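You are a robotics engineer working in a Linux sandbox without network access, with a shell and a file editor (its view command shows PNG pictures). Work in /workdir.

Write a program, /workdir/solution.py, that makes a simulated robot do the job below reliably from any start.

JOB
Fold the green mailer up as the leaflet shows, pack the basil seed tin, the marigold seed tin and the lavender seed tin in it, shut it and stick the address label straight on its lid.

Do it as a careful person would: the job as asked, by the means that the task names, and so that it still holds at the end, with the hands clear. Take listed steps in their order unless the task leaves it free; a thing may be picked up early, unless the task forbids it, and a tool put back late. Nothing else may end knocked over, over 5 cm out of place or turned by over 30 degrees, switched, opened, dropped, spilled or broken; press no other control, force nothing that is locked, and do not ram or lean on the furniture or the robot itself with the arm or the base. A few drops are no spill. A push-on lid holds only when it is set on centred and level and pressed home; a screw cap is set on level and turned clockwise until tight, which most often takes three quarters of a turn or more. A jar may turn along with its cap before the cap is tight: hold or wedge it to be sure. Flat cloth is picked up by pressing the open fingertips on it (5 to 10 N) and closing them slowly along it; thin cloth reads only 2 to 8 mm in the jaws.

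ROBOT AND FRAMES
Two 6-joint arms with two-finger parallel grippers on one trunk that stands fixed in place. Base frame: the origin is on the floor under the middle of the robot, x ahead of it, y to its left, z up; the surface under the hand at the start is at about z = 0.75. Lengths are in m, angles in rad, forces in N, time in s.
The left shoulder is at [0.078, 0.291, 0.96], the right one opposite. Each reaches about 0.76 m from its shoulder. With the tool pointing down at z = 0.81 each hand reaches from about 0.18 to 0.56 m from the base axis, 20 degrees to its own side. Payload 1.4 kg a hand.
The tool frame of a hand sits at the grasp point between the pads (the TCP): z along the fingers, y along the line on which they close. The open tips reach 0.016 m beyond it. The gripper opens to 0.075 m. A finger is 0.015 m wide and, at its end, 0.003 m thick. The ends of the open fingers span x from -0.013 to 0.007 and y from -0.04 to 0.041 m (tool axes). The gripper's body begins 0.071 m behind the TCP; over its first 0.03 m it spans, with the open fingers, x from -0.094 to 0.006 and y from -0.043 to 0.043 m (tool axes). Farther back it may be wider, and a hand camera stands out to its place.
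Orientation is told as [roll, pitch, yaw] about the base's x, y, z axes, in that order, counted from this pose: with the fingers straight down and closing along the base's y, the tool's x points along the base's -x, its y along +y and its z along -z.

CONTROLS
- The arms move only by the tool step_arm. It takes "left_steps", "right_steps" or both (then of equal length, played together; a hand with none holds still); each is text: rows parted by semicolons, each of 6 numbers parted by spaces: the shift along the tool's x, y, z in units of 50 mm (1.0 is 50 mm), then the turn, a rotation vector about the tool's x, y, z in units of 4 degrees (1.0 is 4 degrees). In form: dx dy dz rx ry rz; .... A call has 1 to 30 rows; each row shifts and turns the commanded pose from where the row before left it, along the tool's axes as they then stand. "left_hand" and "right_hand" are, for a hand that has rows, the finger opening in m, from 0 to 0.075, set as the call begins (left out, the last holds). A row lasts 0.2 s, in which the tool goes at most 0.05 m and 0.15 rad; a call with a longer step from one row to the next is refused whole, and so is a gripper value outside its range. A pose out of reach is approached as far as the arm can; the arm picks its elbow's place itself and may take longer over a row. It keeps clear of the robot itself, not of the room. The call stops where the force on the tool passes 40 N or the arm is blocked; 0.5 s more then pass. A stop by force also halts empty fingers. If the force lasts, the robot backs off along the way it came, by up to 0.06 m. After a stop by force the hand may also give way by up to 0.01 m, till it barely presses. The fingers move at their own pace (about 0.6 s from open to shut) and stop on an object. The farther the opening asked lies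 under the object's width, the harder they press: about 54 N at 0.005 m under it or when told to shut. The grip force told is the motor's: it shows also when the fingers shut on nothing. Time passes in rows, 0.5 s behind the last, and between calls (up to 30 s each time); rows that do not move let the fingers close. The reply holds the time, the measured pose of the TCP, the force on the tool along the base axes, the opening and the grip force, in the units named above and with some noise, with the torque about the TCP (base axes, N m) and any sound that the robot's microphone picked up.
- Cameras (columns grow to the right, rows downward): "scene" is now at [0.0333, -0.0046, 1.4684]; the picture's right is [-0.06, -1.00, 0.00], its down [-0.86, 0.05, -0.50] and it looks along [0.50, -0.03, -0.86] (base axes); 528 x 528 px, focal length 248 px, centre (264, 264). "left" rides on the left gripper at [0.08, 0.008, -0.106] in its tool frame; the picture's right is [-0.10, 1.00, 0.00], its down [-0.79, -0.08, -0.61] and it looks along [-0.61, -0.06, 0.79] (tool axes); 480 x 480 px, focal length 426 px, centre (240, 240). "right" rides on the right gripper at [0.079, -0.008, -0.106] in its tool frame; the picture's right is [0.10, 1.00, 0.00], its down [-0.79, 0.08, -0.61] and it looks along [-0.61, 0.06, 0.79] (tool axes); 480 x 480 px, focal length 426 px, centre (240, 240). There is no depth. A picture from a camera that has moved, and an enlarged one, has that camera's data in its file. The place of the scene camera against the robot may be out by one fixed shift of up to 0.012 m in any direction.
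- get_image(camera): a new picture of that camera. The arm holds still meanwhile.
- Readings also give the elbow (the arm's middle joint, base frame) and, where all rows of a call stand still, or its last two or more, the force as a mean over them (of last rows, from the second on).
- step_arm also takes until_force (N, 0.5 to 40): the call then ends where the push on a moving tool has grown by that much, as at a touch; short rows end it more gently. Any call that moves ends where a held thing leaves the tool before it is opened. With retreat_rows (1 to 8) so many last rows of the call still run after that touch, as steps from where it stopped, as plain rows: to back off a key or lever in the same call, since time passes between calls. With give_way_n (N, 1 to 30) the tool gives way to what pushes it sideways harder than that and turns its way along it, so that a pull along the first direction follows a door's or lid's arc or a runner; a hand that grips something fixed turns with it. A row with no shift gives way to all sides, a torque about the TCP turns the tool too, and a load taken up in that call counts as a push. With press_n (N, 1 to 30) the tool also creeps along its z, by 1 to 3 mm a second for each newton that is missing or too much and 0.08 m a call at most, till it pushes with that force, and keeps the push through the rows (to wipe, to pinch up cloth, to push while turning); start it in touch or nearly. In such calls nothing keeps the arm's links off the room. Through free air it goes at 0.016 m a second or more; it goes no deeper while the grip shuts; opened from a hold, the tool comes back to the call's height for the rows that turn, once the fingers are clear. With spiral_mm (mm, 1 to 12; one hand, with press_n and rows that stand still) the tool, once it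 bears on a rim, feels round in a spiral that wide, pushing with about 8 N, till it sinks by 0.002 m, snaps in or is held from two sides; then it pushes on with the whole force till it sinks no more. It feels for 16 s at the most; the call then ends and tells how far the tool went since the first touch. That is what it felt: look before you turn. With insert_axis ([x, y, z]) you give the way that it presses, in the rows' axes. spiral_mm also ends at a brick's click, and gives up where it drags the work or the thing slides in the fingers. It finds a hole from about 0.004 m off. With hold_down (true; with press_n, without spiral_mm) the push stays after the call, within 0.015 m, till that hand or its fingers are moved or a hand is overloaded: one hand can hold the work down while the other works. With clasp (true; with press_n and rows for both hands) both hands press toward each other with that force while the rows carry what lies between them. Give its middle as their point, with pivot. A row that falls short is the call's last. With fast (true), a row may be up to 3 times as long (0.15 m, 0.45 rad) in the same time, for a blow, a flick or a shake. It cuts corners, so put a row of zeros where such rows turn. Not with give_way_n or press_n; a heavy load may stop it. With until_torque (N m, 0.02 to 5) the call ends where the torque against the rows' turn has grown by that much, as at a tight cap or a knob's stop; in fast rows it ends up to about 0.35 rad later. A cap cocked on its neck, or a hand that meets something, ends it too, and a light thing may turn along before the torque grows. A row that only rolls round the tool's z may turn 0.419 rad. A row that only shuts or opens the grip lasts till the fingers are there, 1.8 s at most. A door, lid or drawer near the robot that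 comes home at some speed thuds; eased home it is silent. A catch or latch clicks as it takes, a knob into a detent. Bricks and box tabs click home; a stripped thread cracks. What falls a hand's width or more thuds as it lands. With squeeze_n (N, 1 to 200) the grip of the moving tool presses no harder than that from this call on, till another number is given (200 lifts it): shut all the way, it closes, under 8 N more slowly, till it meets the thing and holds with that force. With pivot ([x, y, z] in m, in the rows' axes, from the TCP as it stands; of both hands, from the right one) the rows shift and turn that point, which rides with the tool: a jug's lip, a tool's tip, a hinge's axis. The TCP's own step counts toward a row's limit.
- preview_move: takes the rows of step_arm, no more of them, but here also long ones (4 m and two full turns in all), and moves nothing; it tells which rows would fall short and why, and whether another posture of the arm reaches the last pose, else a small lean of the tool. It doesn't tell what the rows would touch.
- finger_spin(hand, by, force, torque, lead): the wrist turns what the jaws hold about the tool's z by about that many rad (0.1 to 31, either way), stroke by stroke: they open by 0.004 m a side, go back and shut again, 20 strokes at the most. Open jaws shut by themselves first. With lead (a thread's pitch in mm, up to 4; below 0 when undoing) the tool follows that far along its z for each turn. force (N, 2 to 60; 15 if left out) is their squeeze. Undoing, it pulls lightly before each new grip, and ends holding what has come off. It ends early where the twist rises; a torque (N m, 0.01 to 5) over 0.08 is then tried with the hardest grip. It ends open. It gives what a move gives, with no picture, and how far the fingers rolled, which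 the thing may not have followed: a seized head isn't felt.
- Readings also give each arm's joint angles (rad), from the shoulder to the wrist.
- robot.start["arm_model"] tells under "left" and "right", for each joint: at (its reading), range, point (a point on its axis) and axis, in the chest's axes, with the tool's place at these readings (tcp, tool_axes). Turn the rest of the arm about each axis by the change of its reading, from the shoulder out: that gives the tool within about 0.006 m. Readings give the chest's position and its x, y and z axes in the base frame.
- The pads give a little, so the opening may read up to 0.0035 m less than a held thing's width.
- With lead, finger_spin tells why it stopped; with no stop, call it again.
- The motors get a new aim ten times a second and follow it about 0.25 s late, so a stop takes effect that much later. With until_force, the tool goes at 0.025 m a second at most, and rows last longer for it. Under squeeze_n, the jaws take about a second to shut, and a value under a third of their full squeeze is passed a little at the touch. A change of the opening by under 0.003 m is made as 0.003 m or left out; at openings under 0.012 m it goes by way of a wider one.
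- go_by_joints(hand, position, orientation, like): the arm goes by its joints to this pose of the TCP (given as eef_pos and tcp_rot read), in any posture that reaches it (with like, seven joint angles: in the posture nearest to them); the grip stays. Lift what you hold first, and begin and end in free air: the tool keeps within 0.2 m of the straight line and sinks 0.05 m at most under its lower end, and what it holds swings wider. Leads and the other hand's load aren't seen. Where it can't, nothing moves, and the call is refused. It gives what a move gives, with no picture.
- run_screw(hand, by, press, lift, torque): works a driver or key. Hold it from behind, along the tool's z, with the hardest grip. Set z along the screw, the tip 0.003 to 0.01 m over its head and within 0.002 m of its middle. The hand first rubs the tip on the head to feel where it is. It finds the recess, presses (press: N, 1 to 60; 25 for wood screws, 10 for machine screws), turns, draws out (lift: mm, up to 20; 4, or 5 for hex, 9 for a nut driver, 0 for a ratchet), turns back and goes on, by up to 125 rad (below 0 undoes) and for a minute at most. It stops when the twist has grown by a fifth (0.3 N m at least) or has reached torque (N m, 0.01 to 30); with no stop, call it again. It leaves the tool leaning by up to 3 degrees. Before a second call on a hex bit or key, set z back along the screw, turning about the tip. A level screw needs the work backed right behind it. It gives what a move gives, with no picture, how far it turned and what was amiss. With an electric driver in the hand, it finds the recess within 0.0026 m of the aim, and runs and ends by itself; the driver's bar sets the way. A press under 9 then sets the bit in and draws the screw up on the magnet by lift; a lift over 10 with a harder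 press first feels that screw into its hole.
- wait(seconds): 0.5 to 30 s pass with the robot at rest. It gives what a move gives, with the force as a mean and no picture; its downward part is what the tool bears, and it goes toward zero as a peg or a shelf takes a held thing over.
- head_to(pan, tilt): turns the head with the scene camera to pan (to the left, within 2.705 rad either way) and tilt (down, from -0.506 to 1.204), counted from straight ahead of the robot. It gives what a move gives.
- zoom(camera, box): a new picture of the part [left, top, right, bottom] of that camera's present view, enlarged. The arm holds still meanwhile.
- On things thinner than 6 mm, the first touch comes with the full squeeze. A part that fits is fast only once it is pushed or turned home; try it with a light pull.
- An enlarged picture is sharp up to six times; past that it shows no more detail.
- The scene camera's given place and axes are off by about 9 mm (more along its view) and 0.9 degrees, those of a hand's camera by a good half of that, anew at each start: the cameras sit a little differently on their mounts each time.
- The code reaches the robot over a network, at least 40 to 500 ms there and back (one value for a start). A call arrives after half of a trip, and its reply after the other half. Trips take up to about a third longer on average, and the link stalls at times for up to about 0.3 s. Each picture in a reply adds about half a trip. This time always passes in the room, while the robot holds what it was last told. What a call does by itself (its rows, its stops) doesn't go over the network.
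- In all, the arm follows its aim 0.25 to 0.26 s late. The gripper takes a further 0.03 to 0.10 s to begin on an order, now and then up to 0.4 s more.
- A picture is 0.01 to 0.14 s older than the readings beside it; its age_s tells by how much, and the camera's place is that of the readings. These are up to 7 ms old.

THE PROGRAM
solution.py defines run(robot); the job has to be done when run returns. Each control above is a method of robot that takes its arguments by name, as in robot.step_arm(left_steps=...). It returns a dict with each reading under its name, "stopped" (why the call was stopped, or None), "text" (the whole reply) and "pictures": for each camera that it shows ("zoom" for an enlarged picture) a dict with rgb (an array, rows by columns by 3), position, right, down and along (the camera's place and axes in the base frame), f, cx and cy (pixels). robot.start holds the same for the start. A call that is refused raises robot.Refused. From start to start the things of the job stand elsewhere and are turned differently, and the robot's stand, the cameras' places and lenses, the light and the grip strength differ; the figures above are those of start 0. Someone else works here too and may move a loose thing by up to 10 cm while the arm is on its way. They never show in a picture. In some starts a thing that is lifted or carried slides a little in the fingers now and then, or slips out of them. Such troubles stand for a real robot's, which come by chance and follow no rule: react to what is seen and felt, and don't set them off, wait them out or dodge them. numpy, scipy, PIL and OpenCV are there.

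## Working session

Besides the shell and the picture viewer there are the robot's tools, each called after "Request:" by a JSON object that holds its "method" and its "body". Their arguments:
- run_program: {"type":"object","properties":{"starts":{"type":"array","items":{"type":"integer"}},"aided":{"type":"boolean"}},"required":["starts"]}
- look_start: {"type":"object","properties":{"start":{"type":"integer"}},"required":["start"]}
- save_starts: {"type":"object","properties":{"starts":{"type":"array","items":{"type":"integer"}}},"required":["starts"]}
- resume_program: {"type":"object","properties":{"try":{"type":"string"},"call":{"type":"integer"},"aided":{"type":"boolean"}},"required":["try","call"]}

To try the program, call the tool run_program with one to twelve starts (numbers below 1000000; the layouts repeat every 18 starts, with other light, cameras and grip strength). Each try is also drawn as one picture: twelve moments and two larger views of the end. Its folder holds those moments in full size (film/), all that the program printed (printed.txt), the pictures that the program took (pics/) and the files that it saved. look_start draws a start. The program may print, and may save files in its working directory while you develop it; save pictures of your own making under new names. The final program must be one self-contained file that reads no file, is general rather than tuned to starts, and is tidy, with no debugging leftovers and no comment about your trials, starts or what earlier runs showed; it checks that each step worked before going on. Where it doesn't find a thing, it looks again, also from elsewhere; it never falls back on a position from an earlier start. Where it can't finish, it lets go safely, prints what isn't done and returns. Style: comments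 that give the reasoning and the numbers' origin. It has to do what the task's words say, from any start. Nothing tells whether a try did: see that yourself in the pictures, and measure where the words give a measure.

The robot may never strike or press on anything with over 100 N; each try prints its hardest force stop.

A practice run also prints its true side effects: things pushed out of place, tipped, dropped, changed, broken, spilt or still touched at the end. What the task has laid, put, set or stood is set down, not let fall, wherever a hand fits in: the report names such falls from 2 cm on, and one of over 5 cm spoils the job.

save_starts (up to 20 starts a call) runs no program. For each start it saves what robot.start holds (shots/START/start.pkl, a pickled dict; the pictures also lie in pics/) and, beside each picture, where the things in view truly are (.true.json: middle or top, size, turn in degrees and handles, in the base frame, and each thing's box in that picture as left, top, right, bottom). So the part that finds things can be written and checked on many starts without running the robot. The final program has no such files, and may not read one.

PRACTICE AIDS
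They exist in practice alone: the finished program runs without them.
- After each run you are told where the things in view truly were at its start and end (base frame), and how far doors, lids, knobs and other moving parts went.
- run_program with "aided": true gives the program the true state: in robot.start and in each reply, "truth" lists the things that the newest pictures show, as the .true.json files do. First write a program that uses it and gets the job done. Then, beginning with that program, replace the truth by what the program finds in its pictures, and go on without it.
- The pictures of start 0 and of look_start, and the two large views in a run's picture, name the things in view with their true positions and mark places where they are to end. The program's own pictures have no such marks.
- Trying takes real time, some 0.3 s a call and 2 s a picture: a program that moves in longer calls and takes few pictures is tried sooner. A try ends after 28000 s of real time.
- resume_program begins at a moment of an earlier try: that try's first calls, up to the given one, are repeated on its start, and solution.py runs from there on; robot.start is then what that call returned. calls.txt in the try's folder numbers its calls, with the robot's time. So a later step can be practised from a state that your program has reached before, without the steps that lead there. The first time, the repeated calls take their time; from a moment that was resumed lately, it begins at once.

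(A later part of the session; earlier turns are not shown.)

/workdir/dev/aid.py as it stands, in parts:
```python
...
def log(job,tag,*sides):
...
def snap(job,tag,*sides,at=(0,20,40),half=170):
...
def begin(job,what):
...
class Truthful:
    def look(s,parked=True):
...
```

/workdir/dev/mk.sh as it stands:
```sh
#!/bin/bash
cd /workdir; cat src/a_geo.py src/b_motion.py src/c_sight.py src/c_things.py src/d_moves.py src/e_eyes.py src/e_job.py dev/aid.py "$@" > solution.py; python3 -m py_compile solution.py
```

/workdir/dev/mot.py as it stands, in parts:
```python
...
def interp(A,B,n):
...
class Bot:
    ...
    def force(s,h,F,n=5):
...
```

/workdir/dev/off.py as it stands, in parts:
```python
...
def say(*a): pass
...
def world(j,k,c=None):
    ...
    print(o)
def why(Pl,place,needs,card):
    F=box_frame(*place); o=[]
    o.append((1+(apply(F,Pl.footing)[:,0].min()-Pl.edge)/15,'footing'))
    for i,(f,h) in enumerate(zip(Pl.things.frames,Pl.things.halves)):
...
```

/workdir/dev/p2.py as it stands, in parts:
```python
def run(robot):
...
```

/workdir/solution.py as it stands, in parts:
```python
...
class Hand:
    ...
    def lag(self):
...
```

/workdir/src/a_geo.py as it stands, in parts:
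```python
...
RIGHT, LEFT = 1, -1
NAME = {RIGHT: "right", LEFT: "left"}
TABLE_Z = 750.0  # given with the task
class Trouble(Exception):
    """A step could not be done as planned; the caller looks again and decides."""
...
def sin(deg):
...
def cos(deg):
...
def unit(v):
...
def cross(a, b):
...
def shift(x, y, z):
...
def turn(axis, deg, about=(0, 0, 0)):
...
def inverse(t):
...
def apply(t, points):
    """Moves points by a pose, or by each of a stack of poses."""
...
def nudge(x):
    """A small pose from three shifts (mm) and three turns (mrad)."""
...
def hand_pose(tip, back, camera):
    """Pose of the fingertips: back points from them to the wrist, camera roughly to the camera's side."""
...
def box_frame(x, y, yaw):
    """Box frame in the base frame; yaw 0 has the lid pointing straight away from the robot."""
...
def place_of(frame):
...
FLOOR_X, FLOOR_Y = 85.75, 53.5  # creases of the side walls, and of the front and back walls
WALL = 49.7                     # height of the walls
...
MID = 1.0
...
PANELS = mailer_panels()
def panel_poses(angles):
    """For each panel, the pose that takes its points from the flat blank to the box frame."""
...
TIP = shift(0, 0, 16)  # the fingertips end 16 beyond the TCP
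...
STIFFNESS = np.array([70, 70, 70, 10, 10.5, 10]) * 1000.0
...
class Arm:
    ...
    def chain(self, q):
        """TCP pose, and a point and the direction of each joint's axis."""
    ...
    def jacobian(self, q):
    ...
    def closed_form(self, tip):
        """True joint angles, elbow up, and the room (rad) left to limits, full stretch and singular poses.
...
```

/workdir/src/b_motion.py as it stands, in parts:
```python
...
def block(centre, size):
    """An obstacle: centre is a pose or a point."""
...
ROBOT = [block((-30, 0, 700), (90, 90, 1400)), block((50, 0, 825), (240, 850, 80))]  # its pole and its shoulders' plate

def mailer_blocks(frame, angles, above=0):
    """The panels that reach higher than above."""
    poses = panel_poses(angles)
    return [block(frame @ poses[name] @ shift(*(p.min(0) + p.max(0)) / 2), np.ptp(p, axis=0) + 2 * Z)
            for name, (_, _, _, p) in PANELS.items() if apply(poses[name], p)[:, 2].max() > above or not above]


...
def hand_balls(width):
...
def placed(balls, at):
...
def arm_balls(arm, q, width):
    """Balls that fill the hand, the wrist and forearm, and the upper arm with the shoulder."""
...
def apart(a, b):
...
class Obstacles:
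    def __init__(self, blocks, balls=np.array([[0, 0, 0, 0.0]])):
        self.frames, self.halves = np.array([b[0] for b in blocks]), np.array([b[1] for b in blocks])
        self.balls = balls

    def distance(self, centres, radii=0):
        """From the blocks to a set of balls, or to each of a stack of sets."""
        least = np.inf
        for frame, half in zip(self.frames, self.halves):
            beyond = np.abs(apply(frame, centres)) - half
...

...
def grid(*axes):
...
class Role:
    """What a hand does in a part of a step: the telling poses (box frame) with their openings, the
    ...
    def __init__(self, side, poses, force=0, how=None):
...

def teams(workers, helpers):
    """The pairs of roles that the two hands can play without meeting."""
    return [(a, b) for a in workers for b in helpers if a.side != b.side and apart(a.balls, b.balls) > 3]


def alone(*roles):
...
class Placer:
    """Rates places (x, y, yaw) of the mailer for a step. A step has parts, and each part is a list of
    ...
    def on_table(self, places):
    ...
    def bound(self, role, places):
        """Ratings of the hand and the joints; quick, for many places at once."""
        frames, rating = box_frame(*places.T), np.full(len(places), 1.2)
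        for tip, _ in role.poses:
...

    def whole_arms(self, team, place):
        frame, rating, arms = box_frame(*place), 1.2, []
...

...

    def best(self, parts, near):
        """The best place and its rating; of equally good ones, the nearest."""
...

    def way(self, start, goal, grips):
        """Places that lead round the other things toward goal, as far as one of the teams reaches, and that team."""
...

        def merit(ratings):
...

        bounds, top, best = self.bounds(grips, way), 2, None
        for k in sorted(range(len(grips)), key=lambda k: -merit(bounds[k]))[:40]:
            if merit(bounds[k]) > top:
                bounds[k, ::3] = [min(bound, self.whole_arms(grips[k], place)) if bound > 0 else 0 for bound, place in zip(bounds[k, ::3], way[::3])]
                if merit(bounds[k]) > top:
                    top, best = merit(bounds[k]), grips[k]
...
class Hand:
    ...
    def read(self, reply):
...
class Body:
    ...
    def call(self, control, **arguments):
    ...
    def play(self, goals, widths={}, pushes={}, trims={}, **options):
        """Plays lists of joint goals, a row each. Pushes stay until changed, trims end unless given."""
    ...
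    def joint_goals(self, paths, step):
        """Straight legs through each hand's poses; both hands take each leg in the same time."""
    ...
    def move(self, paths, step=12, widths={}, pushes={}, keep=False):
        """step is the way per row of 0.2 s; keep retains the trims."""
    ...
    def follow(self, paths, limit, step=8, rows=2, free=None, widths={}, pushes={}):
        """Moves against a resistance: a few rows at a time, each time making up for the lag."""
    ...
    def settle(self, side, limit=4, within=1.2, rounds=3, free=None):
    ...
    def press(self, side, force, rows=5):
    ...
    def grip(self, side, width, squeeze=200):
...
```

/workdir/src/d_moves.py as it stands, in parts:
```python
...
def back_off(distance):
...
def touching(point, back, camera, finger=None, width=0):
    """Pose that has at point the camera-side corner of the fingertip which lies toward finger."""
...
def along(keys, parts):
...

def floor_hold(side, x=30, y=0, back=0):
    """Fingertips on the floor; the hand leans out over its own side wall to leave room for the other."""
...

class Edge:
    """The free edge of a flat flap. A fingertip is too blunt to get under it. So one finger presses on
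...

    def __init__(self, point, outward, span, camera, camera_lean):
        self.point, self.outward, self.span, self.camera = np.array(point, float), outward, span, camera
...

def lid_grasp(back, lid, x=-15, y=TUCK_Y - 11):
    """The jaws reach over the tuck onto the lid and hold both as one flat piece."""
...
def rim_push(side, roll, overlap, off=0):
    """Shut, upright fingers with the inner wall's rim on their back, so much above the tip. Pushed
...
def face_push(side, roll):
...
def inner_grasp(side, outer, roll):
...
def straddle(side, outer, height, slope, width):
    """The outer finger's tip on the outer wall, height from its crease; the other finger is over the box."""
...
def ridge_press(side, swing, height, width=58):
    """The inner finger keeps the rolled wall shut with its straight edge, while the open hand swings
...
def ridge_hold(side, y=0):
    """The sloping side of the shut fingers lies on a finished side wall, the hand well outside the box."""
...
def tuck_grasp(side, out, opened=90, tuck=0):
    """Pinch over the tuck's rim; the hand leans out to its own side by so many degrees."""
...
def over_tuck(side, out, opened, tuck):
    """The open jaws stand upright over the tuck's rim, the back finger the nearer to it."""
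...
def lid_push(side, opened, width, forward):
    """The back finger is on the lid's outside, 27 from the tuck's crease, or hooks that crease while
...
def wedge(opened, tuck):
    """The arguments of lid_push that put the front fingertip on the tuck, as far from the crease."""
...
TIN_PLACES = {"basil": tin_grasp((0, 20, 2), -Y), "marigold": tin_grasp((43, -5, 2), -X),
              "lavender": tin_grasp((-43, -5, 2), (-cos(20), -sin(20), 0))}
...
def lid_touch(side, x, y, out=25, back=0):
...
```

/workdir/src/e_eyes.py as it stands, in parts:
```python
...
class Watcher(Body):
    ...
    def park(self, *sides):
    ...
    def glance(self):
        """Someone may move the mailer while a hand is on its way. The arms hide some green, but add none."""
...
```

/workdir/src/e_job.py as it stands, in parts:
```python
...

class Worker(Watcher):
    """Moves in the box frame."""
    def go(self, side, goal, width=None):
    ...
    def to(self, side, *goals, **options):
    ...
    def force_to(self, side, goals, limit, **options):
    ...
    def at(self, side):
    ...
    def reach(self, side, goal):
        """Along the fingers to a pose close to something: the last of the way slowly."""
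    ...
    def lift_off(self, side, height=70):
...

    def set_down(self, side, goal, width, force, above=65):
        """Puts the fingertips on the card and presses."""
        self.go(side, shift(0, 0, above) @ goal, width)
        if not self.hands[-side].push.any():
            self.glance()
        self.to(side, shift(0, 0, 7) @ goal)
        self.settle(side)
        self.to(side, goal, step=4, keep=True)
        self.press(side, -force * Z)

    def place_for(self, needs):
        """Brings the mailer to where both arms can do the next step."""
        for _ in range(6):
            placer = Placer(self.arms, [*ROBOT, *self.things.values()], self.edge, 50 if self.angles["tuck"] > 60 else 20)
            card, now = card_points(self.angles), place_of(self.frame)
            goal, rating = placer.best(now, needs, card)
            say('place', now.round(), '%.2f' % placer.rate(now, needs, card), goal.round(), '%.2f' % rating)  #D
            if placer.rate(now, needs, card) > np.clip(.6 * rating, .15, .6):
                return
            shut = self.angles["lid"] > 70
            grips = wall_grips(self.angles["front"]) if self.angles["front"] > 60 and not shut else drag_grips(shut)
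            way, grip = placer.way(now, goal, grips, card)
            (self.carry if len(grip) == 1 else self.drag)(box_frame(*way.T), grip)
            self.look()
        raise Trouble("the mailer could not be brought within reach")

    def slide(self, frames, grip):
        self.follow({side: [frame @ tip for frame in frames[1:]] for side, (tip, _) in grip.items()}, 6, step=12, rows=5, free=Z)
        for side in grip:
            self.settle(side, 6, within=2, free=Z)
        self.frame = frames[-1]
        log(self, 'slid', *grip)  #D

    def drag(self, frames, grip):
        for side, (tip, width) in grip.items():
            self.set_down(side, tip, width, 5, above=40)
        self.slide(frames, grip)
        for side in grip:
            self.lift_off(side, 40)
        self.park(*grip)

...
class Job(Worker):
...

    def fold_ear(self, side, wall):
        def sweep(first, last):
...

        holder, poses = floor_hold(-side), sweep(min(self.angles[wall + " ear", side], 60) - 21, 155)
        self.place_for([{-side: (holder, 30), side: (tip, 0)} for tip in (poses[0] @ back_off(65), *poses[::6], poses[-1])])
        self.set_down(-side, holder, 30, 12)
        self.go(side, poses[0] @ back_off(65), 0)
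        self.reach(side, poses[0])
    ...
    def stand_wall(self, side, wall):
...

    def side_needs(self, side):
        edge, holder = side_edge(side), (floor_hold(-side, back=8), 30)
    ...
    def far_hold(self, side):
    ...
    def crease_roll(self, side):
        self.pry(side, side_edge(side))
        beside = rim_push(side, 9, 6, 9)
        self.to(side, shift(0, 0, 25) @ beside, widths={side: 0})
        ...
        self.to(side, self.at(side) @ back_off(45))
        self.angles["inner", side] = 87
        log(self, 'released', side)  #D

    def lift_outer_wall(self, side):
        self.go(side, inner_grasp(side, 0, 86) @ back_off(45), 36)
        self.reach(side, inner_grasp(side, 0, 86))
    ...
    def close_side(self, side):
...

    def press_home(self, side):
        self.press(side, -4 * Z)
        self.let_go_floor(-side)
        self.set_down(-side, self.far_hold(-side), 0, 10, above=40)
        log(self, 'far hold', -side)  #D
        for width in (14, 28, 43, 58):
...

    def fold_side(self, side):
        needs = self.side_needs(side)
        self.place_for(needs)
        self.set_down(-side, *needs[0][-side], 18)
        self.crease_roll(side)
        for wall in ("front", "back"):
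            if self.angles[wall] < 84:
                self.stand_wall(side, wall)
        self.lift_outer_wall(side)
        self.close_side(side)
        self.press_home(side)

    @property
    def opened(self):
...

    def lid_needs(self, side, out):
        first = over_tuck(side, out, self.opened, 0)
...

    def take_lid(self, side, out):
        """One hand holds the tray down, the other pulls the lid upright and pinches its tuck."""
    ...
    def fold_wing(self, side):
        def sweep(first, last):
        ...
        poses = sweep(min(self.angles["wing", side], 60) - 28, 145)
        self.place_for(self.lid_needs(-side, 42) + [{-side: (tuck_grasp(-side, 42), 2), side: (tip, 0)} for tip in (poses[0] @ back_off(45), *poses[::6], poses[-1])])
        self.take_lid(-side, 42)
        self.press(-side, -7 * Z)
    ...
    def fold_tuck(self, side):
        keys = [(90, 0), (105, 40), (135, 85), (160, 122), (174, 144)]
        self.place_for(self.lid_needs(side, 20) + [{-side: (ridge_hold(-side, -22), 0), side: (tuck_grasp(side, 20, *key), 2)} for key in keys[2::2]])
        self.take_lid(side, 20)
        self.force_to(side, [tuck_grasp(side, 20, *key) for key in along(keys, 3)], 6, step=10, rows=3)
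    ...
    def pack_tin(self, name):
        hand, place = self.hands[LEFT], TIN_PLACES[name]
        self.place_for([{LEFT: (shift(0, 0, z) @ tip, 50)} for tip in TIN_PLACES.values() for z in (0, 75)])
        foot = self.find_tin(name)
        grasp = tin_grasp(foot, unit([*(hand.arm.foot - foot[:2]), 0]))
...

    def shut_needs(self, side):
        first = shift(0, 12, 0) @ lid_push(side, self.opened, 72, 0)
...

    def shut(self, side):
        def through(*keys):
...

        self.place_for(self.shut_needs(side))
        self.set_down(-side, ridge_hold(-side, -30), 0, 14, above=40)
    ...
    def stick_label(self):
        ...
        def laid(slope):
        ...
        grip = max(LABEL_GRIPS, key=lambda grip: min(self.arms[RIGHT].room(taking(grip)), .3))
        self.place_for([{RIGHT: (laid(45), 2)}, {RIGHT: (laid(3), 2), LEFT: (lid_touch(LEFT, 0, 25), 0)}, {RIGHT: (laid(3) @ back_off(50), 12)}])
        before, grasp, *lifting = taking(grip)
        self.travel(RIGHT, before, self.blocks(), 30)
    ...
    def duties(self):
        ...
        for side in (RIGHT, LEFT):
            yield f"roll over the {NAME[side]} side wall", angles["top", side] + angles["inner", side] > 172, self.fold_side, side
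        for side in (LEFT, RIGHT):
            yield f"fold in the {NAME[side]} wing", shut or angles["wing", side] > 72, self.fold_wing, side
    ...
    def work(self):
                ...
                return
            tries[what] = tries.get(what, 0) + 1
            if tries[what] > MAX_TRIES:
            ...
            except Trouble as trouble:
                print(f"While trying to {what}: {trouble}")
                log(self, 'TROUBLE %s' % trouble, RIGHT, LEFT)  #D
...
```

```bash
cd /workdir; cp -r src src_ctx5; python3 - <<'E'
s=open('src/b_motion.py').read()
a=s.index('    def whole_arms(self, team, place):'); b=s.index('    def best(self, parts, near):')
s=s[:a]+'''    def whole_arm(self, role, place):
        """The rating of the rest of the arm, and the balls that the hand and the forearm fill."""
        frame, arm, rating, filled = box_frame(*place), self.arms[role.side], 1, []
        tray = Obstacles([block(frame @ shift(0, 0, 25), (174, 108, 52))])
        for tip, width in role.poses:
            q = arm.closed_form(frame @ tip)[0] - arm.offset
            hand, fore, upper = arm_balls(arm, q, width)
            filled.append((hand, fore))
            rating = min(rating, self.things.distance(fore[:, :3], fore[:, 3]) / 25, apart(upper, hand) / 25, apart(hand[-3:], fore[3:]) / 15,
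                         ((fore[:, 2] - fore[:, 3]).min() - TABLE_Z) / 25, tray.distance(fore[:, :3], fore[:, 3]) / 15)
            # The robot checks the aim, which lies far below a hand that presses, and it goes by its readings.
            if tip is role.tip:
                q = q - role.force * arm.jacobian(q)[0][2] / STIFFNESS
                rating = min(rating, .4 + min((q - arm.range[:, 0]).min(), (arm.range[:, 1] - q).min()) / .15)
            aimed = placed(hand_balls(width), arm.chain(q)[0] @ TIP)
            rating = min(rating, .2 + self.robot.distance(aimed[:, :3], aimed[:, 3]) / 20)
        return rating, *map(np.vstack, zip(*filled))

    def together(self, team, place, known):
        """The rating of a team's arms; known keeps those of single roles at this place."""
        known.update({role: self.whole_arm(role, place) for role in team if role not in known})
        ratings, hands, fores = zip(*[known[role] for role in team])
        if len(team) == 1 or min(ratings) < 0:
            return min(ratings)
        return min(*ratings, apart(fores[0], np.vstack([hands[1], fores[1]])) / 20, apart(hands[0], fores[1]) / 20)

    def bounds(self, part, places):
        """A row of bounds for each team."""
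        known = {role: self.bound(role, places) for role in {role for team in part for role in team}}
        return np.array([np.minimum(known[team[0]], known[team[-1]]) for team in part])

    def cast(self, parts, place, bounds=None, least=0):
        """The rating of a place, and the best team for each part. Of teams that are as good, the first."""
        rating, chosen = 1, []
        for part, bound in zip(parts, bounds or [self.bounds(part, place[None])[:, 0] for part in parts]):
            top, best, known = least, None, {}
            for k in np.argsort(-bound, kind="stable"):
                if min(bound[k], rating) <= top or len(known) > (25 if bounds else 200):
                    break
                score = min(bound[k], self.together(part[k], place, known))
                if score > top:
                    top, best = score, part[k]
            if not best:
                return 0, None
            rating = min(rating, top)
            chosen.append(best)
        return rating, chosen

'''+s[b:]
s=s.replace("np.full(len(places), 1.2)","np.ones(len(places))")
s=s.replace('''        bounds, top, best = self.bounds(grips, way), 2, None
        for k in sorted(range(len(grips)), key=lambda k: -merit(bounds[k]))[:40]:
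            if merit(bounds[k]) > top:
                bounds[k, ::3] = [min(bound, self.whole_arms(grips[k], place)) if bound > 0 else 0 for bound, place in zip(bounds[k, ::3], way[::3])]
''','''        bounds, top, best, known = self.bounds(grips, way), 2, None, [{} for _ in way]
        for k in sorted(range(len(grips)), key=lambda k: -merit(bounds[k])):
            if merit(bounds[k]) > top:
                for i in range(0, int(merit(bounds[k])), 2):
                    bounds[k, i] = min(bounds[k, i], self.together(grips[k], way[i], known[i]))
''')
open('src/b_motion.py','w').write(s)

s=open('src/d_moves.py').read()
a=s.index('def floor_hold('); b=s.index('class Edge:')
s=s[:a]+'''def holds(side, spots, force, *states, leans=(12, 25, 36)):
    """Shut fingers that press on one of the spots, leaning any way that clears the card in these states."""
    card, roles = Obstacles([panel for angles in states for panel in mailer_blocks(np.eye(4), angles, spots[0][2] + 6)] or ROBOT[:1]), []
    for slope in leans:
        for heading, twist in grid(range(0, 360, 30), (0, -50, 50)):
            back, camera = (cos(heading) * sin(slope), sin(heading) * sin(slope), cos(slope)), (cos(heading + twist), sin(heading + twist), 0)
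            roles += [Role(side, [(touching(np.array(spot), back, np.array(camera)), 0)], force) for spot in spots]
    return [role for role in roles if card.distance(role.balls[:, :3] + 1e4 * (len(states) == 0), role.balls[:, 3]) > 5]


def drag_grips(angles):
    """Both hands on the flat blank or on the shut lid, far enough apart to turn it."""
    spots = [(58, 0, 51)] if angles["lid"] > 70 else [(110, 0, 2), (55, 0, 2), (55, 150, 2)]
    return teams(*[holds(side, [(side * x, y, z) for x, y, z in spots], 8, angles, leans=(8, 22)) for side in (RIGHT, LEFT)], 20)


def wall_grips(angle):
    """Pinches on the front wall, beside its thumb notch."""
    wall = panel_poses({"front": angle})["front"]
    tips = [wall @ hand_pose((x, -FLOOR_Y - 25, MID), (sin(out * camera), -cos(out), 0), camera * X)
            for out in (15, 0, 35, -15) for camera in (1, -1) for x in (-35, 35)]
    return alone(*[Role(side, [(tip, 30), (tip @ back_off(40), 30)]) for tip in tips for side in (RIGHT, LEFT)])


'''+s[b:]
a=s.index('    def __init__(self, point, outward, span, camera, camera_lean):'); b=s.index('def lid_grasp(')
s=s[:a]+'''    def __init__(self, point, outward, span, camera, camera_lean, slope=30):
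        self.point, self.outward, self.span, self.camera, self.slope = np.array(point, float), outward, span, camera, slope
        self.upright = Z + camera * np.tan(np.radians(camera_lean))

    def pry(self, tilt):
        # Turned by 4 degrees so that the fingertip's lowest corner meets the edge first.
        heel = self.point - self.span * self.outward + 2 * Z
        flat = touching(heel, self.upright, self.camera, -self.outward, self.span + 6)
        return turn(cross(self.outward, Z), tilt, heel) @ turn(cross(self.outward, self.camera), 4, heel) @ flat

    def lift(self, inward, z):
        """The hand leans outward by its slope, and the outer fingertip is so far within the flat edge."""
        back = self.upright + self.outward * np.tan(np.radians(self.slope))
        return touching(self.point - inward * self.outward + z * Z, back, self.camera, self.outward, self.opening)

    def role(self, side, *poses):
        return Role(side, [(self.pry(0), self.span + 6), (self.pry(28), self.span), *poses], PRY_FORCE, self)


PRY_FORCE = 18
FRONT_EDGES = [Edge((x, -103, 0), -Y, 62, camera * X, camera_lean, slope)
               for slope in (30, 20) for camera_lean in (16, 28, 5) for x in (-70, 70, -40, 40) for camera in (1, -1)]
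# The back wall is folded with the lid pointing to the right: the robot is then toward +x.
TUCK_EDGE = Edge((0, 253.3, 0), Y, 62, X, 10, 35)


def side_edge(side):
    return Edge((side * 188.5, -22, 0), side * X, 46, -Y, 14)


def front_arc(edge, angle):
    radius = np.interp(angle, [10, 60], [45, 38])
    return edge.lift(WALL - radius * cos(angle), 1 + radius * sin(angle))


'''+s[b:]
open('src/d_moves.py','w').write(s)
s=open('src/b_motion.py').read()
s=s.replace('''def teams(workers, helpers):
    """The pairs of roles that the two hands can play without meeting."""
    return [(a, b) for a in workers for b in helpers if a.side != b.side and apart(a.balls, b.balls) > 3]
''','''def teams(workers, helpers, room=3):
    """The pairs of roles that the two hands can play without meeting."""
    return [(a, b) for a in workers for b in helpers if a.side != b.side and apart(a.balls, b.balls) > room]
''')
s=s.replace('''def mailer_blocks(frame, angles, above=0):
    """The panels that reach higher than above."""
    poses = panel_poses(angles)
    return [block(frame @ poses[name] @ shift(*(p.min(0) + p.max(0)) / 2), np.ptp(p, axis=0) + 2 * Z)
            for name, (_, _, _, p) in PANELS.items() if apply(poses[name], p)[:, 2].max() > above or not above]
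''','''def mailer_blocks(frame, angles, above=-np.inf):
    """The panels that reach higher than above."""
    poses = panel_poses(angles)
    return [block(frame @ poses[name] @ shift(*(p.min(0) + p.max(0)) / 2), np.ptp(p, axis=0) + 2 * Z)
            for name, (_, _, _, p) in PANELS.items() if apply(poses[name], p)[:, 2].max() > above]
''')
s=s.replace('''        self.frames, self.halves = np.array([b[0] for b in blocks]), np.array([b[1] for b in blocks])
        self.balls = balls
''','''        self.blocks, self.balls = blocks, balls
''').replace("for frame, half in zip(self.frames, self.halves):","for frame, half in self.blocks:")
open('src/b_motion.py','w').write(s)
s=open('src/d_moves.py').read()
s=s.replace("spots[0][2] + 6)] or ROBOT[:1]), []","spots[0][2] + 6)]), []").replace("role.balls[:, :3] + 1e4 * (len(states) == 0),","role.balls[:, :3],")
open('src/d_moves.py','w').write(s)
E
```

```text
(no output)
```

```bash
cd /workdir; python3 - <<'E'
s=open('src/e_job.py').read()
def sub(a,b,new):
    global s
    i=s.index(a); k=s.index(b,i); s=s[:i]+new+s[k:]
sub('    def set_down(','    def fold_ear(','''    def set_down(self, side, goal, width, force, above=65):
        """Puts the fingertips on the card and presses."""
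        self.go(side, shift(0, 0, above) @ goal, width)
        if not self.hands[-side].push.any():
            self.glance()
        self.to(side, shift(0, 0, 7) @ goal)
        self.settle(side)
        self.to(side, goal, step=4, keep=True)
        self.press(side, -force * Z)

    def hold(self, role, above=65):
        self.set_down(role.side, role.tip, 0, role.force, above)

    def pinch(self, side, what):
        """Card reads about 1.5 in the jaws, and empty jaws read 0."""
        self.grip(side, 0)
        log(self, 'pinched', side)  #D
        if not .7 < self.hands[side].width < 5:
            raise Trouble(f"the jaws did not get hold of the {what}")

    def place_for(self, *parts):
        """The best team for each part of a step. If the arms lack room, the mailer is moved instead."""
        placer, now = Placer(self.arms, self.things.values(), self.edge, self.angles), place_of(self.frame)
        rating, chosen = placer.cast(parts, now)
        if rating > (.6 if self.moves < 2 else .25 if self.moves < 4 else 0):
            say('place', now.round(), '%.2f' % rating)  #D
            return chosen
        goal, best = placer.best(parts, now)
        say('place', now.round(), '%.2f' % rating, goal.round(), '%.2f' % best)  #D
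        if rating > .6 * best:
            return chosen
        if not best or self.moves > 7:
            raise Trouble("there is no place on the table at which the arms reach")
        by_wall = self.angles["front"] > 60 and self.angles["lid"] < 70
        way, team = placer.way(now, goal, wall_grips(self.angles["front"]) if by_wall else drag_grips(self.angles))
        (self.carry if by_wall else self.drag)(box_frame(*way.T), *team)
        raise Moved

    def drag(self, frames, *team):
        """Fingertips grip the card about three times as well as the card grips the table. The arms are
        soft, so a hand that falls behind gets a level push rather than an aim farther ahead, which
        would load a leaning hand until it jams."""
        for role in team:
            self.hold(role, above=40)
        goals = self.joint_goals({role.side: [frame @ role.tip for frame in frames[1:]] for role in team}, 7)
        drives = {role.side: .4 * role.force * unit(((frames[1] - frames[0]) @ role.tip)[:3, 3] + 1e-6) for role in team}
        for k in range(len(goals[RIGHT])):
            for _ in range(4):
                self.play({side: [run[k]] * 2 for side, run in goals.items()}, pushes={role.side: drives[role.side] - role.force * Z for role in team})
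                lags = {side: self.hands[side].lag * (1, 1, 0) for side in goals}
                for role in team:
                    drive = drives[role.side] + .15 * lags[role.side]
                    drives[role.side] = drive / max(1, np.linalg.norm(drive) / role.force)
                if max(map(np.linalg.norm, lags.values())) < (5 if k + 1 < len(goals[RIGHT]) else 2.5):
                    break
            if k % 6 == 5: say('    ', k, _, *[(lags[s][:2].round(), drives[s][:2].round(1), self.hands[s].force[2].round()) for s in goals])  #D
        self.frame = frames[-1]
        log(self, 'slid', RIGHT, LEFT)  #D
        self.play({side: run[-1:] * 4 for side, run in goals.items()}, pushes={side: 0 * Z for side in goals})
        self.move({side: shift(0, 0, 40) @ self.hands[side].wanted for side in goals})
        self.park(RIGHT, LEFT)

    def carry(self, frames, role):
        """Held by its front wall and lifted a little, the mailer slides on its far end and nothing digs in."""
        side, ((tip, width), (before, _)) = role.side, role.poses
        self.go(side, before, width)
        self.glance()
        self.to(side, tip)
        self.settle(side)
        self.pinch(side, "front wall")
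        self.follow({side: [frame @ shift(0, 0, 4) @ tip for frame in frames[1:]]}, 6, step=12, rows=5, free=Z)
        self.frame = frames[-1]
        self.to(side, tip, keep=True)
        self.settle(side, within=2)
        log(self, 'slid', side)  #D
        self.grip(side, width)
        self.to(side, before)
        self.park(side)

    def pry(self, side, edge):
        """The finger with the greater load stays put, and that has to be the heel. If the jaws close
        too far, the way the hand was drawn tells which finger slid and so how to lean it next time."""
        hand, first = self.hands[side], -1
        for _ in range(5):
            self.set_down(side, edge.pry(first), edge.span + 6, PRY_FORCE, above=30)
            before = hand.tip[:3, 3]
            self.grip(side, 0, squeeze=12)
            drawn = (hand.tip[:3, 3] - before) @ self.frame[:3, :3] @ edge.outward
            log(self, 'squeezed %.1f' % drawn, side)  #D
            for tilts in ((1, 2), (3, 4), (5, 7), (9, 29)):
                if hand.width > edge.span - 18:
                    self.to(side, *[edge.pry(first + tilt) for tilt in tilts], step=4, keep=True)
            self.call("wait", seconds=3)
            log(self, 'pried', side)  #D
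            caught = hand.width > edge.span - 18
            self.grip(side, edge.span + 12)
            self.lift_off(side, 25)
            log(self, 'pry rest', side)  #D
            if caught:
                return
            first += .8 if drawn > 2 else -.8
        raise Trouble("the edge of a flap could not be pried up")

    def get_under(self, side, edge):
        """Feels for the table beside the pried edge, then slides a fingertip just above it under the edge."""
        self.go(side, edge.lift(-9, 35), edge.opening)
        self.to(side, edge.lift(-9, 6))
        self.settle(side)
        self.to(side, edge.lift(-9, -2), step=4, keep=True)
        z = float(np.clip(-self.hands[side].lag[2], -1, 6))
        log(self, 'touch z=%.1f' % z, side)  #D
        self.to(side, edge.lift(-9, z), keep=True)
        self.force_to(side, [edge.lift(4, z)], 4, step=4, free=Z)
        self.settle(side, free=Z)
        log(self, 'under', side)  #D


class Job(Worker):
    def __init__(self, robot):
        super().__init__(robot)
        self.packed, self.labelled, self.moves = {}, False, 0

    def fold_front(self):
        workers = [edge.role(side, (edge.lift(-9, 0), 40), (front_arc(edge, 90), 40), (front_arc(edge, 150), 40))
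                   for edge in FRONT_EDGES for side in (LEFT, RIGHT) if side * edge.point[0] > 0]
        holders = [role for side in (RIGHT, LEFT) for role in holds(side, [(side * 60, 20, 2)], 20, {"front": 150})]
        (worker, holder), = self.place_for(teams(workers, holders))
        side, edge, angle = worker.side, worker.how, self.angles["front"]
        say('   ', NAME[side], edge.point, edge.upright.round(2), edge.slope, 'holder', holder.tip[:3, 2].round(2), holder.tip[:3, 0].round(2))  #D
        self.hold(holder)
        if angle < 10:
            self.pry(side, edge)
        if angle < 30:
            self.get_under(side, edge)
        else:
            self.go(side, front_arc(edge, angle - 20) @ back_off(50), edge.opening)
            self.reach(side, front_arc(edge, angle - 20))
        self.force_to(side, [front_arc(edge, a) for a in np.arange(149, max(10, angle - 20), -5)[::-1]], 12)
        self.settle(side, 12)
        snap(self, 'set', side, -side)  #D
        self.call("wait", seconds=10)
        self.to(side, *[front_arc(edge, a) for a in range(130, 69, -10)])
        self.to(side, shift(0, -10, 50) @ self.at(side))
        self.angles["front"] = 86
        self.lift_off(-side)
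        self.park(side, -side)

    def take_flat_lid(self):
        """One finger lifts tuck, lid and back wall from below, until the jaws can slide on over the tuck."""
        def rim(angles):
            return apply(panel_poses(angles)["tuck"], edge.point)

        def lifted(back, deep, width=40):
            _, y, z = rim({"back": back, "lid": .72 * back, "tuck": 9})
            tip = edge.lift(edge.point[1] - y, z)
            return tip @ shift(0, np.sign(tip[1, 1]) * (40 - width) / 2, deep)

        edge, height = TUCK_EDGE, rim(self.angles)[2]
        if height > 130:
            grasp = lid_grasp(self.angles["back"], self.angles["lid"])
            wide = shift(*(rim(self.angles) - rim({**self.angles, "tuck": 0})) / 2) @ grasp
            self.go(RIGHT, wide @ back_off(80), 56)
            self.to(RIGHT, wide, grasp)
            return self.pinch(RIGHT, "lid")
        if height < 9:
            self.pry(RIGHT, edge)
        first = max(3, (height - 25) / 5)  # the rim rises by about 5 for each degree of the back wall
        if height < 35:
            self.get_under(RIGHT, edge)
        else:
            self.go(RIGHT, lifted(first, -40), edge.opening)
        self.force_to(RIGHT, [lifted(a, 8) for a in np.linspace(first, 26, 5)], 4, step=12, rows=3)
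        snap(self, 'lifted', RIGHT, LEFT, at=(0, 120, 60))  #D
        self.to(RIGHT, lifted(26, 58), step=8)
        self.settle(RIGHT)
        self.to(RIGHT, lifted(26, 58, 10), widths={RIGHT: 12}, step=6)
        self.pinch(RIGHT, "lid")

    def fold_back(self):
        worker = TUCK_EDGE.role(RIGHT, (TUCK_EDGE.lift(-9, 0), 40), (lid_grasp(30, 22), 40), (lid_grasp(156, -85), 2))
        (_, holder), = self.place_for(teams([worker], holds(LEFT, [(0, -15, 2), (-40, -15, 2)], 18, {"front": 90, "back": 156, "lid": -85})))
        self.hold(holder)
        self.take_flat_lid()
        # Pulled straight, back wall and lid tell how far from the floor's crease the jaws hold.
        x = self.at(RIGHT)[0, 3]
        self.force_to(RIGHT, [lid_grasp(60, 0, x)], 6, step=10)
        self.press(RIGHT, self.frame[:3, :3] @ (0, 3, 5))
        held = inverse(self.frame) @ self.hands[RIGHT].tip
        y = FLOOR_Y + np.hypot(held[1, 3] - FLOOR_Y, held[2, 3] - MID)
        say('felt', x, y)  #D
        self.press(RIGHT, 0 * Z, rows=2)

        def holding(*keys):
            return [lid_grasp(back, lid, x, y) for back, lid in along(keys, 6)]

        keys = [(60, 0), (110, -48), (156, -85)]
        self.force_to(RIGHT, holding(*keys), 12, step=10)
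        self.settle(RIGHT, 12)
        log(self, 'set', RIGHT, LEFT)  #D
        self.call("wait", seconds=10)
        self.to(RIGHT, *holding(keys[-1], (88, -38)))
        log(self, 'back', RIGHT)  #D
        self.grip(RIGHT, 40)
        self.to(RIGHT, self.at(RIGHT) @ back_off(75))
        self.angles.update(back=86, lid=-38)
        self.lift_off(LEFT)
        self.park(RIGHT, LEFT)

''')
s=s.replace('''        holder, poses = floor_hold(-side), sweep(min(self.angles[wall + " ear", side], 60) - 21, 155)
        self.place_for([{-side: (holder, 30), side: (tip, 0)} for tip in (poses[0] @ back_off(65), *poses[::6], poses[-1])])
        self.set_down(-side, holder, 30, 12)
''','''        poses = sweep(min(self.angles[wall + " ear", side], 60) - 21, 155)
        worker = Role(side, [(tip, 0) for tip in (poses[0] @ back_off(65), *poses[::6], poses[-1])])
        (_, holder), = self.place_for(teams([worker], holds(-side, [(-side * 25, 0, 2), (-side * 50, 0, 2)], 12, self.angles)))
        self.hold(holder)
''')
sub('    def side_needs(','        beside = rim_push(','''    def place_for_side(self, side):
        """The roles of the other hand: on the floor while the wall is rolled, and farther off while it is pressed home."""
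        roller = side_edge(side).role(side, (rim_push(side, 9, 6, 9), 0), (face_push(side, 160), 0), (inner_grasp(side, 60, 45), 0),
                                      (straddle(side, 10, 44, 36, 74), 74), (straddle(side, 90, 18, 0, 7), 7))
        presser = Role(side, [(ridge_press(side, swing, 30), 58) for swing in (82, 0)], 24)
        near = holds(-side, [(-side * 25, 0, 2), (-side * 50, 0, 2)], 18, self.angles)
        far = [Role(-side, [(ridge_hold(-side), 0)], 10)] if self.angles["outer", -side] > 80 else holds(-side, [(-side * 125, 0, 2)], 10, self.angles)
        return [team[1] for team in self.place_for(teams([roller], near), teams([presser], far))]

    def crease_roll(self, side):
        self.hold(self.place_for_side(side)[0])
        self.pry(side, side_edge(side))
''')
s=s.replace('''        self.angles["inner", side] = 87
        log(self, 'released', side)  #D
''','''        self.angles["inner", side] = 87
        log(self, 'released', side)  #D
        self.lift_off(-side)
        self.park(side, -side)
''')
s=s.replace('''    def press_home(self, side):''','''    def press_home(self, side, holder):''').replace('''        self.set_down(-side, self.far_hold(-side), 0, 10, above=40)
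''','''        self.hold(holder, above=40)
''')
sub('    def fold_side(','    @property','''    def fold_side(self, side):
        near, far = self.place_for_side(side)
        self.hold(near)
        for wall in ("front", "back"):
            if self.angles[wall] < 84:
                self.stand_wall(side, wall)
        if self.angles["outer", side] < 22:
            self.lift_outer_wall(side)
        self.close_side(side)
        self.press_home(side, far)

''')
sub('    def lid_needs(','    def take_lid(','''    def lid_team(self, side, out, *more):
        first = over_tuck(side, out, self.opened, 0)
        taker = Role(side, [(tip, 60) for tip in (first @ back_off(55), first, tuck_grasp(side, out))] + [(tip, 2) for tip in more])
        return [(taker, Role(-side, [(ridge_hold(-side, -22), 0)], 14))]

''')
s=s.replace('''        self.place_for(self.lid_needs(-side, 42) + [{-side: (tuck_grasp(-side, 42), 2), side: (tip, 0)} for tip in (poses[0] @ back_off(45), *poses[::6], poses[-1])])
''','''        pusher = Role(side, [(tip, 0) for tip in (poses[0] @ back_off(45), *poses[::6], poses[-1])])
        self.place_for(self.lid_team(-side, 42), [(pusher, Role(-side, [(tuck_grasp(-side, 42), 2)]))])
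''')
s=s.replace('''        self.place_for(self.lid_needs(side, 20) + [{-side: (ridge_hold(-side, -22), 0), side: (tuck_grasp(side, 20, *key), 2)} for key in keys[2::2]])
''','''        self.place_for(self.lid_team(side, 20, *[tuck_grasp(side, 20, *key) for key in keys[2::2]]))
''')
s=s.replace('''        self.place_for([{LEFT: (shift(0, 0, z) @ tip, 50)} for tip in TIN_PLACES.values() for z in (0, 75)])
''','''        self.place_for(alone(Role(LEFT, [(shift(0, 0, z) @ tip, 50) for tip in TIN_PLACES.values() for z in (0, 75)])))
''')
sub('    def shut_needs(','    def shut(','''    def shut_parts(self, side):
        first = shift(0, 12, 0) @ lid_push(side, self.opened, 72, 0)
        held = [first @ back_off(62), first, lid_push(side, 90, 72, 0), lid_push(side, 50, 72, -8), lid_push(side, *wedge(50, 126))]
        return ([(Role(side, [(tip, 60) for tip in held]), Role(-side, [(ridge_hold(-side, -30), 0)], 14))],
                alone(Role(side, [(lid_push(side, *key), key[1]) for key in ((0, 60, 0), wedge(19, 126))], 12)))

''')
s=s.replace("self.place_for(self.shut_needs(side))","self.place_for(*self.shut_parts(side))")
s=s.replace('''        self.place_for([{RIGHT: (laid(45), 2)}, {RIGHT: (laid(3), 2), LEFT: (lid_touch(LEFT, 0, 25), 0)}, {RIGHT: (laid(3) @ back_off(50), 12)}])
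''','''        layer = Role(RIGHT, [(laid(45), 2), (laid(3), 2), (laid(3) @ back_off(50), 12)])
        self.place_for([(layer, Role(LEFT, [(lid_touch(LEFT, 0, y), 0) for y in (12, 36, -38)], 10))])
''')
s=s.replace('''            yield f"roll over the {NAME[side]} side wall", angles["top", side] + angles["inner", side] > 172, self.fold_side, side
''','''            roll = angles["top", side] + angles["inner", side]
            yield f"crease the {NAME[side]} inner wall", roll > 65, self.crease_roll, side
            yield f"roll over the {NAME[side]} side wall", roll > 172, self.fold_side, side
''')
sub('            tries[what] = tries.get(what, 0) + 1','                print(f"While','''            if tries.get(what, 0) == MAX_TRIES:
                raise Trouble(f"could not {what}")
            begin(self, what)  #D
            try:
                step(*arguments)
            except Moved:
                self.moves += 1
                continue
            except Trouble as trouble:
''')
s=s.rstrip('\n')+'''
            tries[what], self.moves = tries.get(what, 0) + 1, 0
'''
s=s.replace('''class Worker(Watcher):''','''class Moved(Exception):
    """The mailer has been put elsewhere for a step, which has to begin with a new look."""


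class Worker(Watcher):''')
open('src/e_job.py','w').write(s)
E
cat > dev/plan.py <<'E'
# offline: places of all steps in all layouts
exec(open('/workdir/dev/off.py').read())
class Got(Exception): pass
class Dry(Job):
    def drag(s,frames,*t): s.frame=frames[-1]@nudge([*RNG.normal(size=2)*3,0,0,0,RNG.normal()*25]); s.used.append(t)
    carry=drag
    def see_feeder(s,p): pass
    def overview(s): pass
    def place_for(s,*parts):
        ch=Job.place_for(s,*parts); P=Placer(s.arms,s.things.values(),s.edge,s.angles); s.ch=ch; s.parts=parts; s.P=P
        raise Got(P.cast(parts,place_of(s.frame))[0])
RNG=np.random.default_rng(0)
STEPS=[('fold_front',(),{'front':86}),('fold_back',(),{'back':85,'lid':-40,'tuck':6,('back ear',1):-15,('back ear',-1):-15})]+[('fold_ear',(s,w),{(w+' ear',s):88}) for s in(1,-1) for w in('front','back')]+[('fold_side',(s,),{'front':90,'back':90,**{(k,s):90 for k in('outer','top','inner')}}) for s in(1,-1)]+[('fold_wing',(-1,),{('wing',-1):92,'lid':-13}),('fold_wing',(1,),{('wing',1):92}),('fold_tuck',(1,),{'tuck':82,'lid':-40}),('pack_tin',('basil',),{}),('shut',(1,),{'lid':90,'tuck':90}),('stick_label',(),{})]
def dry(k,only=None,c=None):
    j=world(Dry.__new__(Dry),k,c); o='%2d '%k; W=[]; j.used=[]
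    for i,(n,a,ang) in enumerate(STEPS):
        j.moves=0
        while only is None or i in only:
            try: getattr(j,n)(*a)
            except Moved: j.moves+=1
            except Got as e:
                r=e.args[0]; o+='%-8s'%('%.2f'%r+'*'*j.moves)
                if r<.45: W.append('     %d %s %s: %s'%(i,n[5:],place_of(j.frame).round(),why(j.P,place_of(j.frame),j.ch)))
                break
            except Trouble as t: o+='%-8s'%('T'+str(t)[4:8]+'*'*j.moves); break
        j.angles.update(ang)
    print(o,flush=True); [print(w) for w in W]; return j
if __name__=='__main__':
    only=eval(sys.argv[1]); print('   '+''.join('%-8s'%(n.split('_')[-1][:4]+''.join('RL'[x<0] if not isinstance(x,str) else x[0] for x in a)) for i,(n,a,_) in enumerate(STEPS) if only is None or i in only))
    for k in map(int,sys.argv[2:]): dry(k,only)
E
python3 - <<'E'
s=open('/workdir/dev/off.py').read(); s=s[:s.index('def why(')]+'''def why(Pl,place,chosen):
    F=box_frame(*place); o=[]; NM=['pole','plate','tray','feeder','leaflet']
    o.append((1+(apply(F,Pl.footing)[:,0].min()-Pl.edge)/15,'footing'))
    o+=[(.3+Obstacles([b]).distance(apply(F,Pl.card))/20,'card-'+nm) for b,nm in zip(Pl.things.blocks,NM)]
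    for p,team in enumerate(chosen):
        A=[]
        for role in team:
            arm=Pl.arms[role.side]; A.append(Pl.whole_arm(role,place))
            if role.force: o.append((((F@role.tip)[0,3]-Pl.edge-5)/25,NAME[role.side][0]+' edge'))
            for n,(tip,w) in enumerate(role.poses):
                q,r=arm.closed_form(F@tip); t='%d%s%d'%(p,NAME[role.side][0],n); lo,hi=arm.range.T+arm.offset
                m=np.minimum(q-lo,hi-q); o.append((r/.3,t+' '+('q%d=%.1f'%(m.argmin()+1,q[m.argmin()]) if abs(m.min()-r)<1e-6 else 'stretch')))
                q=q-arm.offset; hand,fore,upper=arm_balls(arm,q,w); b=placed(hand_balls(w),F@tip)
                for B,nm in zip(Pl.things.blocks,NM):
                    T=Obstacles([B]); o+=[(T.distance(b[:,:3],b[:,3])/25,t+' hand-'+nm),(T.distance(fore[:,:3],fore[:,3])/25,t+' fore-'+nm)]
                o+=[(apart(upper,hand)/25,t+' up-hand'),(((fore[:,2]-fore[:,3]).min()-TABLE_Z)/25,t+' fore-table'),(apart(hand[-3:],fore[3:])/15,t+' cam-fore')]
                if n==0: q=q-role.force*arm.jacobian(q)[0][2]/STIFFNESS; o.append((.4+min((q-arm.range[:,0]).min(),(arm.range[:,1]-q).min())/.15,t+' aim-limit'))
                b=placed(hand_balls(w),arm.chain(q)[0]@TIP); o.append((.2+Pl.robot.distance(b[:,:3],b[:,3])/20,t+' aim-robot'))
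        if len(A)==2: o.append((min(apart(A[0][2],np.vstack(A[1][1:])),apart(A[0][1],A[1][2]))/20,'arms%d'%p))
    o.sort(); return ', '.join('%s %.2f'%(n,v) for v,n in o[:4])
'''
open('/workdir/dev/off.py','w').write(s)
E
export OMP_NUM_THREADS=1 OPENBLAS_NUM_THREADS=1; (time python3 dev/plan.py None 9 4) > /tmp/o1 2>&1 & (time python3 dev/plan.py None 17 0) > /tmp/o2 2>&1; wait; cat /tmp/o1 /tmp/o2
```

```text
   fron    back    earRf   earRb   earLf   earLb   sideR   sideL   wingL   wingR   tuckR   tinb    shutR   labe    
 9 1.00*   0.34**  0.41*   1.00*   0.94*   1.00*   0.87*   1.00*   1.00*   0.82    0.87    1.00*   0.87*   0.29*   
     1 back [ 373.   40. -103.]: 0r2 hand-plate 0.34, arms0 0.72, card-tray 0.81, 0r0 hand-plate 1.01
     2 ear [404. -56.  -2.]: card-tray 0.21, 0r1 fore-plate 0.41, 0r2 hand-feeder 0.56, 0r0 hand-feeder 0.70
     13 _label [451. -10.  21.]: arms0 0.29, 0l1 fore-leaflet 0.37, 0r2 q6=1.7 0.79, 0r1 q6=1.7 0.85
 4 1.00*   0.50**  0.75*   0.93    0.96*   1.00*   0.92*   0.85*   0.94*   1.00*   0.73    1.00    0.97*   0.24*   
     13 _label [460. -51.  17.]: arms0 0.24, card-tray 0.72, 0l1 stretch 0.88, 0r2 q6=1.7 0.95

real	1m16.417s
user	1m13.284s
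sys	0m2.766s
   fron    back    earRf   earRb   earLf   earLb   sideR   sideL   wingL   wingR   tuckR   tinb    shutR   labe    
17 0.89    0.73*   1.00*   1.00    0.76*   1.00*   0.76*   0.44*   0.58*   0.60*   0.96*   1.00*   0.85*   0.28*   
     7 side [ 404. -106.   -6.]: r edge 0.44, 0l5 hand-tray 0.46, arms1 0.48, card-tray 0.54
     13 _label [458. -49.  15.]: arms0 0.28, 0l1 stretch 0.55, 0r2 q6=1.8 0.63, 0r1 q6=1.7 0.72
 0 0.88    0.75*   1.00*   1.00    1.00*   1.00*   0.99*   0.62    1.00    0.83    0.96*   1.00    0.97    0.36*   
     13 _label [479.  36.  21.]: arms0 0.36, 0r2 q6=1.8 0.73, 0r1 q6=1.8 0.82, 0r0 q6=1.8 0.87

real	0m33.242s
user	0m31.948s
sys	0m0.912s
```

```bash
cd /workdir; python3 - <<'E'
s=open('src/e_job.py').read()
old='''        self.place_for([(layer, Role(LEFT, [(lid_touch(LEFT, 0, y), 0) for y in (12, 36, -38)], 10))])
'''
assert old in s
s=s.replace(old,'''        self.place_for([(layer, Role(LEFT, [(lid_touch(LEFT, 0, 12), 0)], 10))], alone(Role(LEFT, [(lid_touch(LEFT, 0, y), 0) for y in (36, -38)], 8)))
''')
open('src/e_job.py','w').write(s)
E
export OMP_NUM_THREADS=1 OPENBLAS_NUM_THREADS=1; (python3 dev/plan.py None 1 2 3 5 6 7 8) > /tmp/o1 2>&1 & (python3 dev/plan.py None 10 11 12 13 14 15 16) > /tmp/o2 2>&1; wait; cat /tmp/o1 /tmp/o2
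```

```text
   fron    back    earRf   earRb   earLf   earLb   sideR   sideL   wingL   wingR   tuckR   tinb    shutR   labe    
 1 1.00*   1.00**  1.00*   1.00    0.82*   1.00*   1.00*   0.68    1.00    0.72    1.00*   1.00    1.00*   0.97*   
 2 0.95    0.73*   1.00*   1.00    1.00*   1.00*   0.95*   0.92*   0.89*   0.66    0.97*   1.00    0.70    1.00*   
 3 1.00    0.86*   1.00*   0.91    0.90*   1.00*   1.00*   0.87*   1.00*   0.82*   0.67    1.00    1.00*   1.00*   
 5 0.67    0.56**  1.00*   1.00    0.80*   1.00*   1.00*   0.75*   0.74*   1.00*   0.67    1.00    0.89*   1.00*   
 6 1.00    0.95**  1.00*   0.82    0.98*   0.84*   0.63*   1.00*   1.00*   0.85*   0.98*   1.00    1.00*   0.87*   
 7 1.00    1.00*   1.00*   0.81    1.00*   1.00**  0.90*   1.00*   1.00*   1.00*   0.75    1.00    0.98*   1.00*   
 8 0.80*   0.98*   0.67*   1.00    0.80*   1.00*   1.00    0.61    0.84*   0.88*   0.99*   1.00    0.95*   0.91*   
   fron    back    earRf   earRb   earLf   earLb   sideR   sideL   wingL   wingR   tuckR   tinb    shutR   labe    
10 0.71    1.00*   1.00*   1.00    0.95*   1.00*   1.00*   1.00    0.95*   0.99    1.00*   1.00    0.69    1.00*   
11 0.95*   1.00**  1.00*   1.00    1.00*   1.00*   1.00*   0.88*   1.00*   0.92    0.96*   1.00    1.00    1.00*   
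12 0.98    0.90**  1.00*   0.85    1.00*   1.00*   0.78*   0.96*   0.92*   0.86*   0.72    1.00    1.00*   1.00*   
13 1.00*   Te is   0.92*   1.00*   0.96*   1.00*   1.00*   1.00*   1.00*   0.88*   0.70    0.84    1.00*   0.90*   
14 0.85*   0.51*   0.84*   1.00    1.00*   1.00*   1.00*   0.97*   1.00**  0.87*   0.67    1.00    1.00*   0.93*   
15 1.00*   0.78**  0.58*   1.00    1.00*   1.00**  0.99*   1.00*   1.00*   0.96*   0.94    1.00    0.98*   0.95*   
16 1.00    0.95**  0.90*   1.00    0.88*   1.00**  0.79*   0.87*   0.70*   0.87*   0.76    1.00    0.97*   1.00*   
```

```bash
cd /workdir; cat > /tmp/e.py <<'E'
exec(open('/workdir/dev/plan.py').read().split("if __name__")[0])
class D2(Dry):
    def place_for(s,*parts): s.parts=parts; raise Got(0)
for k,c in((13,35),(13,27),(4,35),(14,36),(5,35)):
    j=world(D2.__new__(D2),k,c); j.angles['front']=86
    try: j.fold_back()
    except Got: pass
    P=Placer(j.arms,j.things.values(),j.edge,j.angles); w=j.parts[0][0][0]
    G=grid(np.arange(j.edge+20,520,8),np.arange(-200,170,8),np.arange(-130,-40,4)); G=G[P.on_table(G)>0]; b=np.minimum(P.bound(w,G),P.on_table(G)); i=np.argsort(-b)[:300]
    r=[min(b[n],P.whole_arm(w,G[n])[0]) for n in i]; n=i[np.argmax(r)]
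    print(k,c,len(j.parts[0]),'worker',G[n],'%.2f'%max(r),why(P,G[n],[(w,)]),'| team',P.cast(j.parts,G[n])[0],P.best(j.parts,G[n]))
E
python3 /tmp/e.py
```

```text
13 35 4 worker [417. -56. -94.] 1.00 card-leaflet 1.63, 0r2 hand-feeder 2.08, 0r2 fore-feeder 2.14, 0r3 stretch 2.22 | team 0.04823516563276442 (array([ 413.,  -28., -106.]), np.float64(0.6716744455444121))
13 27 4 worker [401. -40. -78.] 1.00 card-tray 2.01, 0r3 stretch 2.13, card-leaflet 2.28, 0r2 q4=0.9 2.32 | team 0 (array([ 419.,  -22., -100.]), np.float64(0.4771877033547888))
4 35 4 worker [369. -80. -70.] 1.00 0r2 q4=1.2 1.08, 0r3 q4=1.1 1.19, 0r2 hand-feeder 1.38, card-plate 2.02 | team 0 (array([ 400.,  -54., -100.]), np.float64(0.2716181795222575))
14 36 4 worker [401.   0. -82.] 1.00 card-tray 2.06, 0r3 stretch 2.18, 0r4 q4=0.8 2.24, 0r2 stretch 2.32 | team 0 (array([ 409.,    4., -106.]), np.float64(0.7737486402978476))
5 35 4 worker [451. -80. -82.] 1.00 0r2 q4=1.1 1.31, 0r3 q4=1.1 1.41, 0r2 hand-feeder 1.64, 0r2 fore-feeder 1.70 | team 0 (array([ 426.,  -16., -100.]), np.float64(0.4964770750087418))
```

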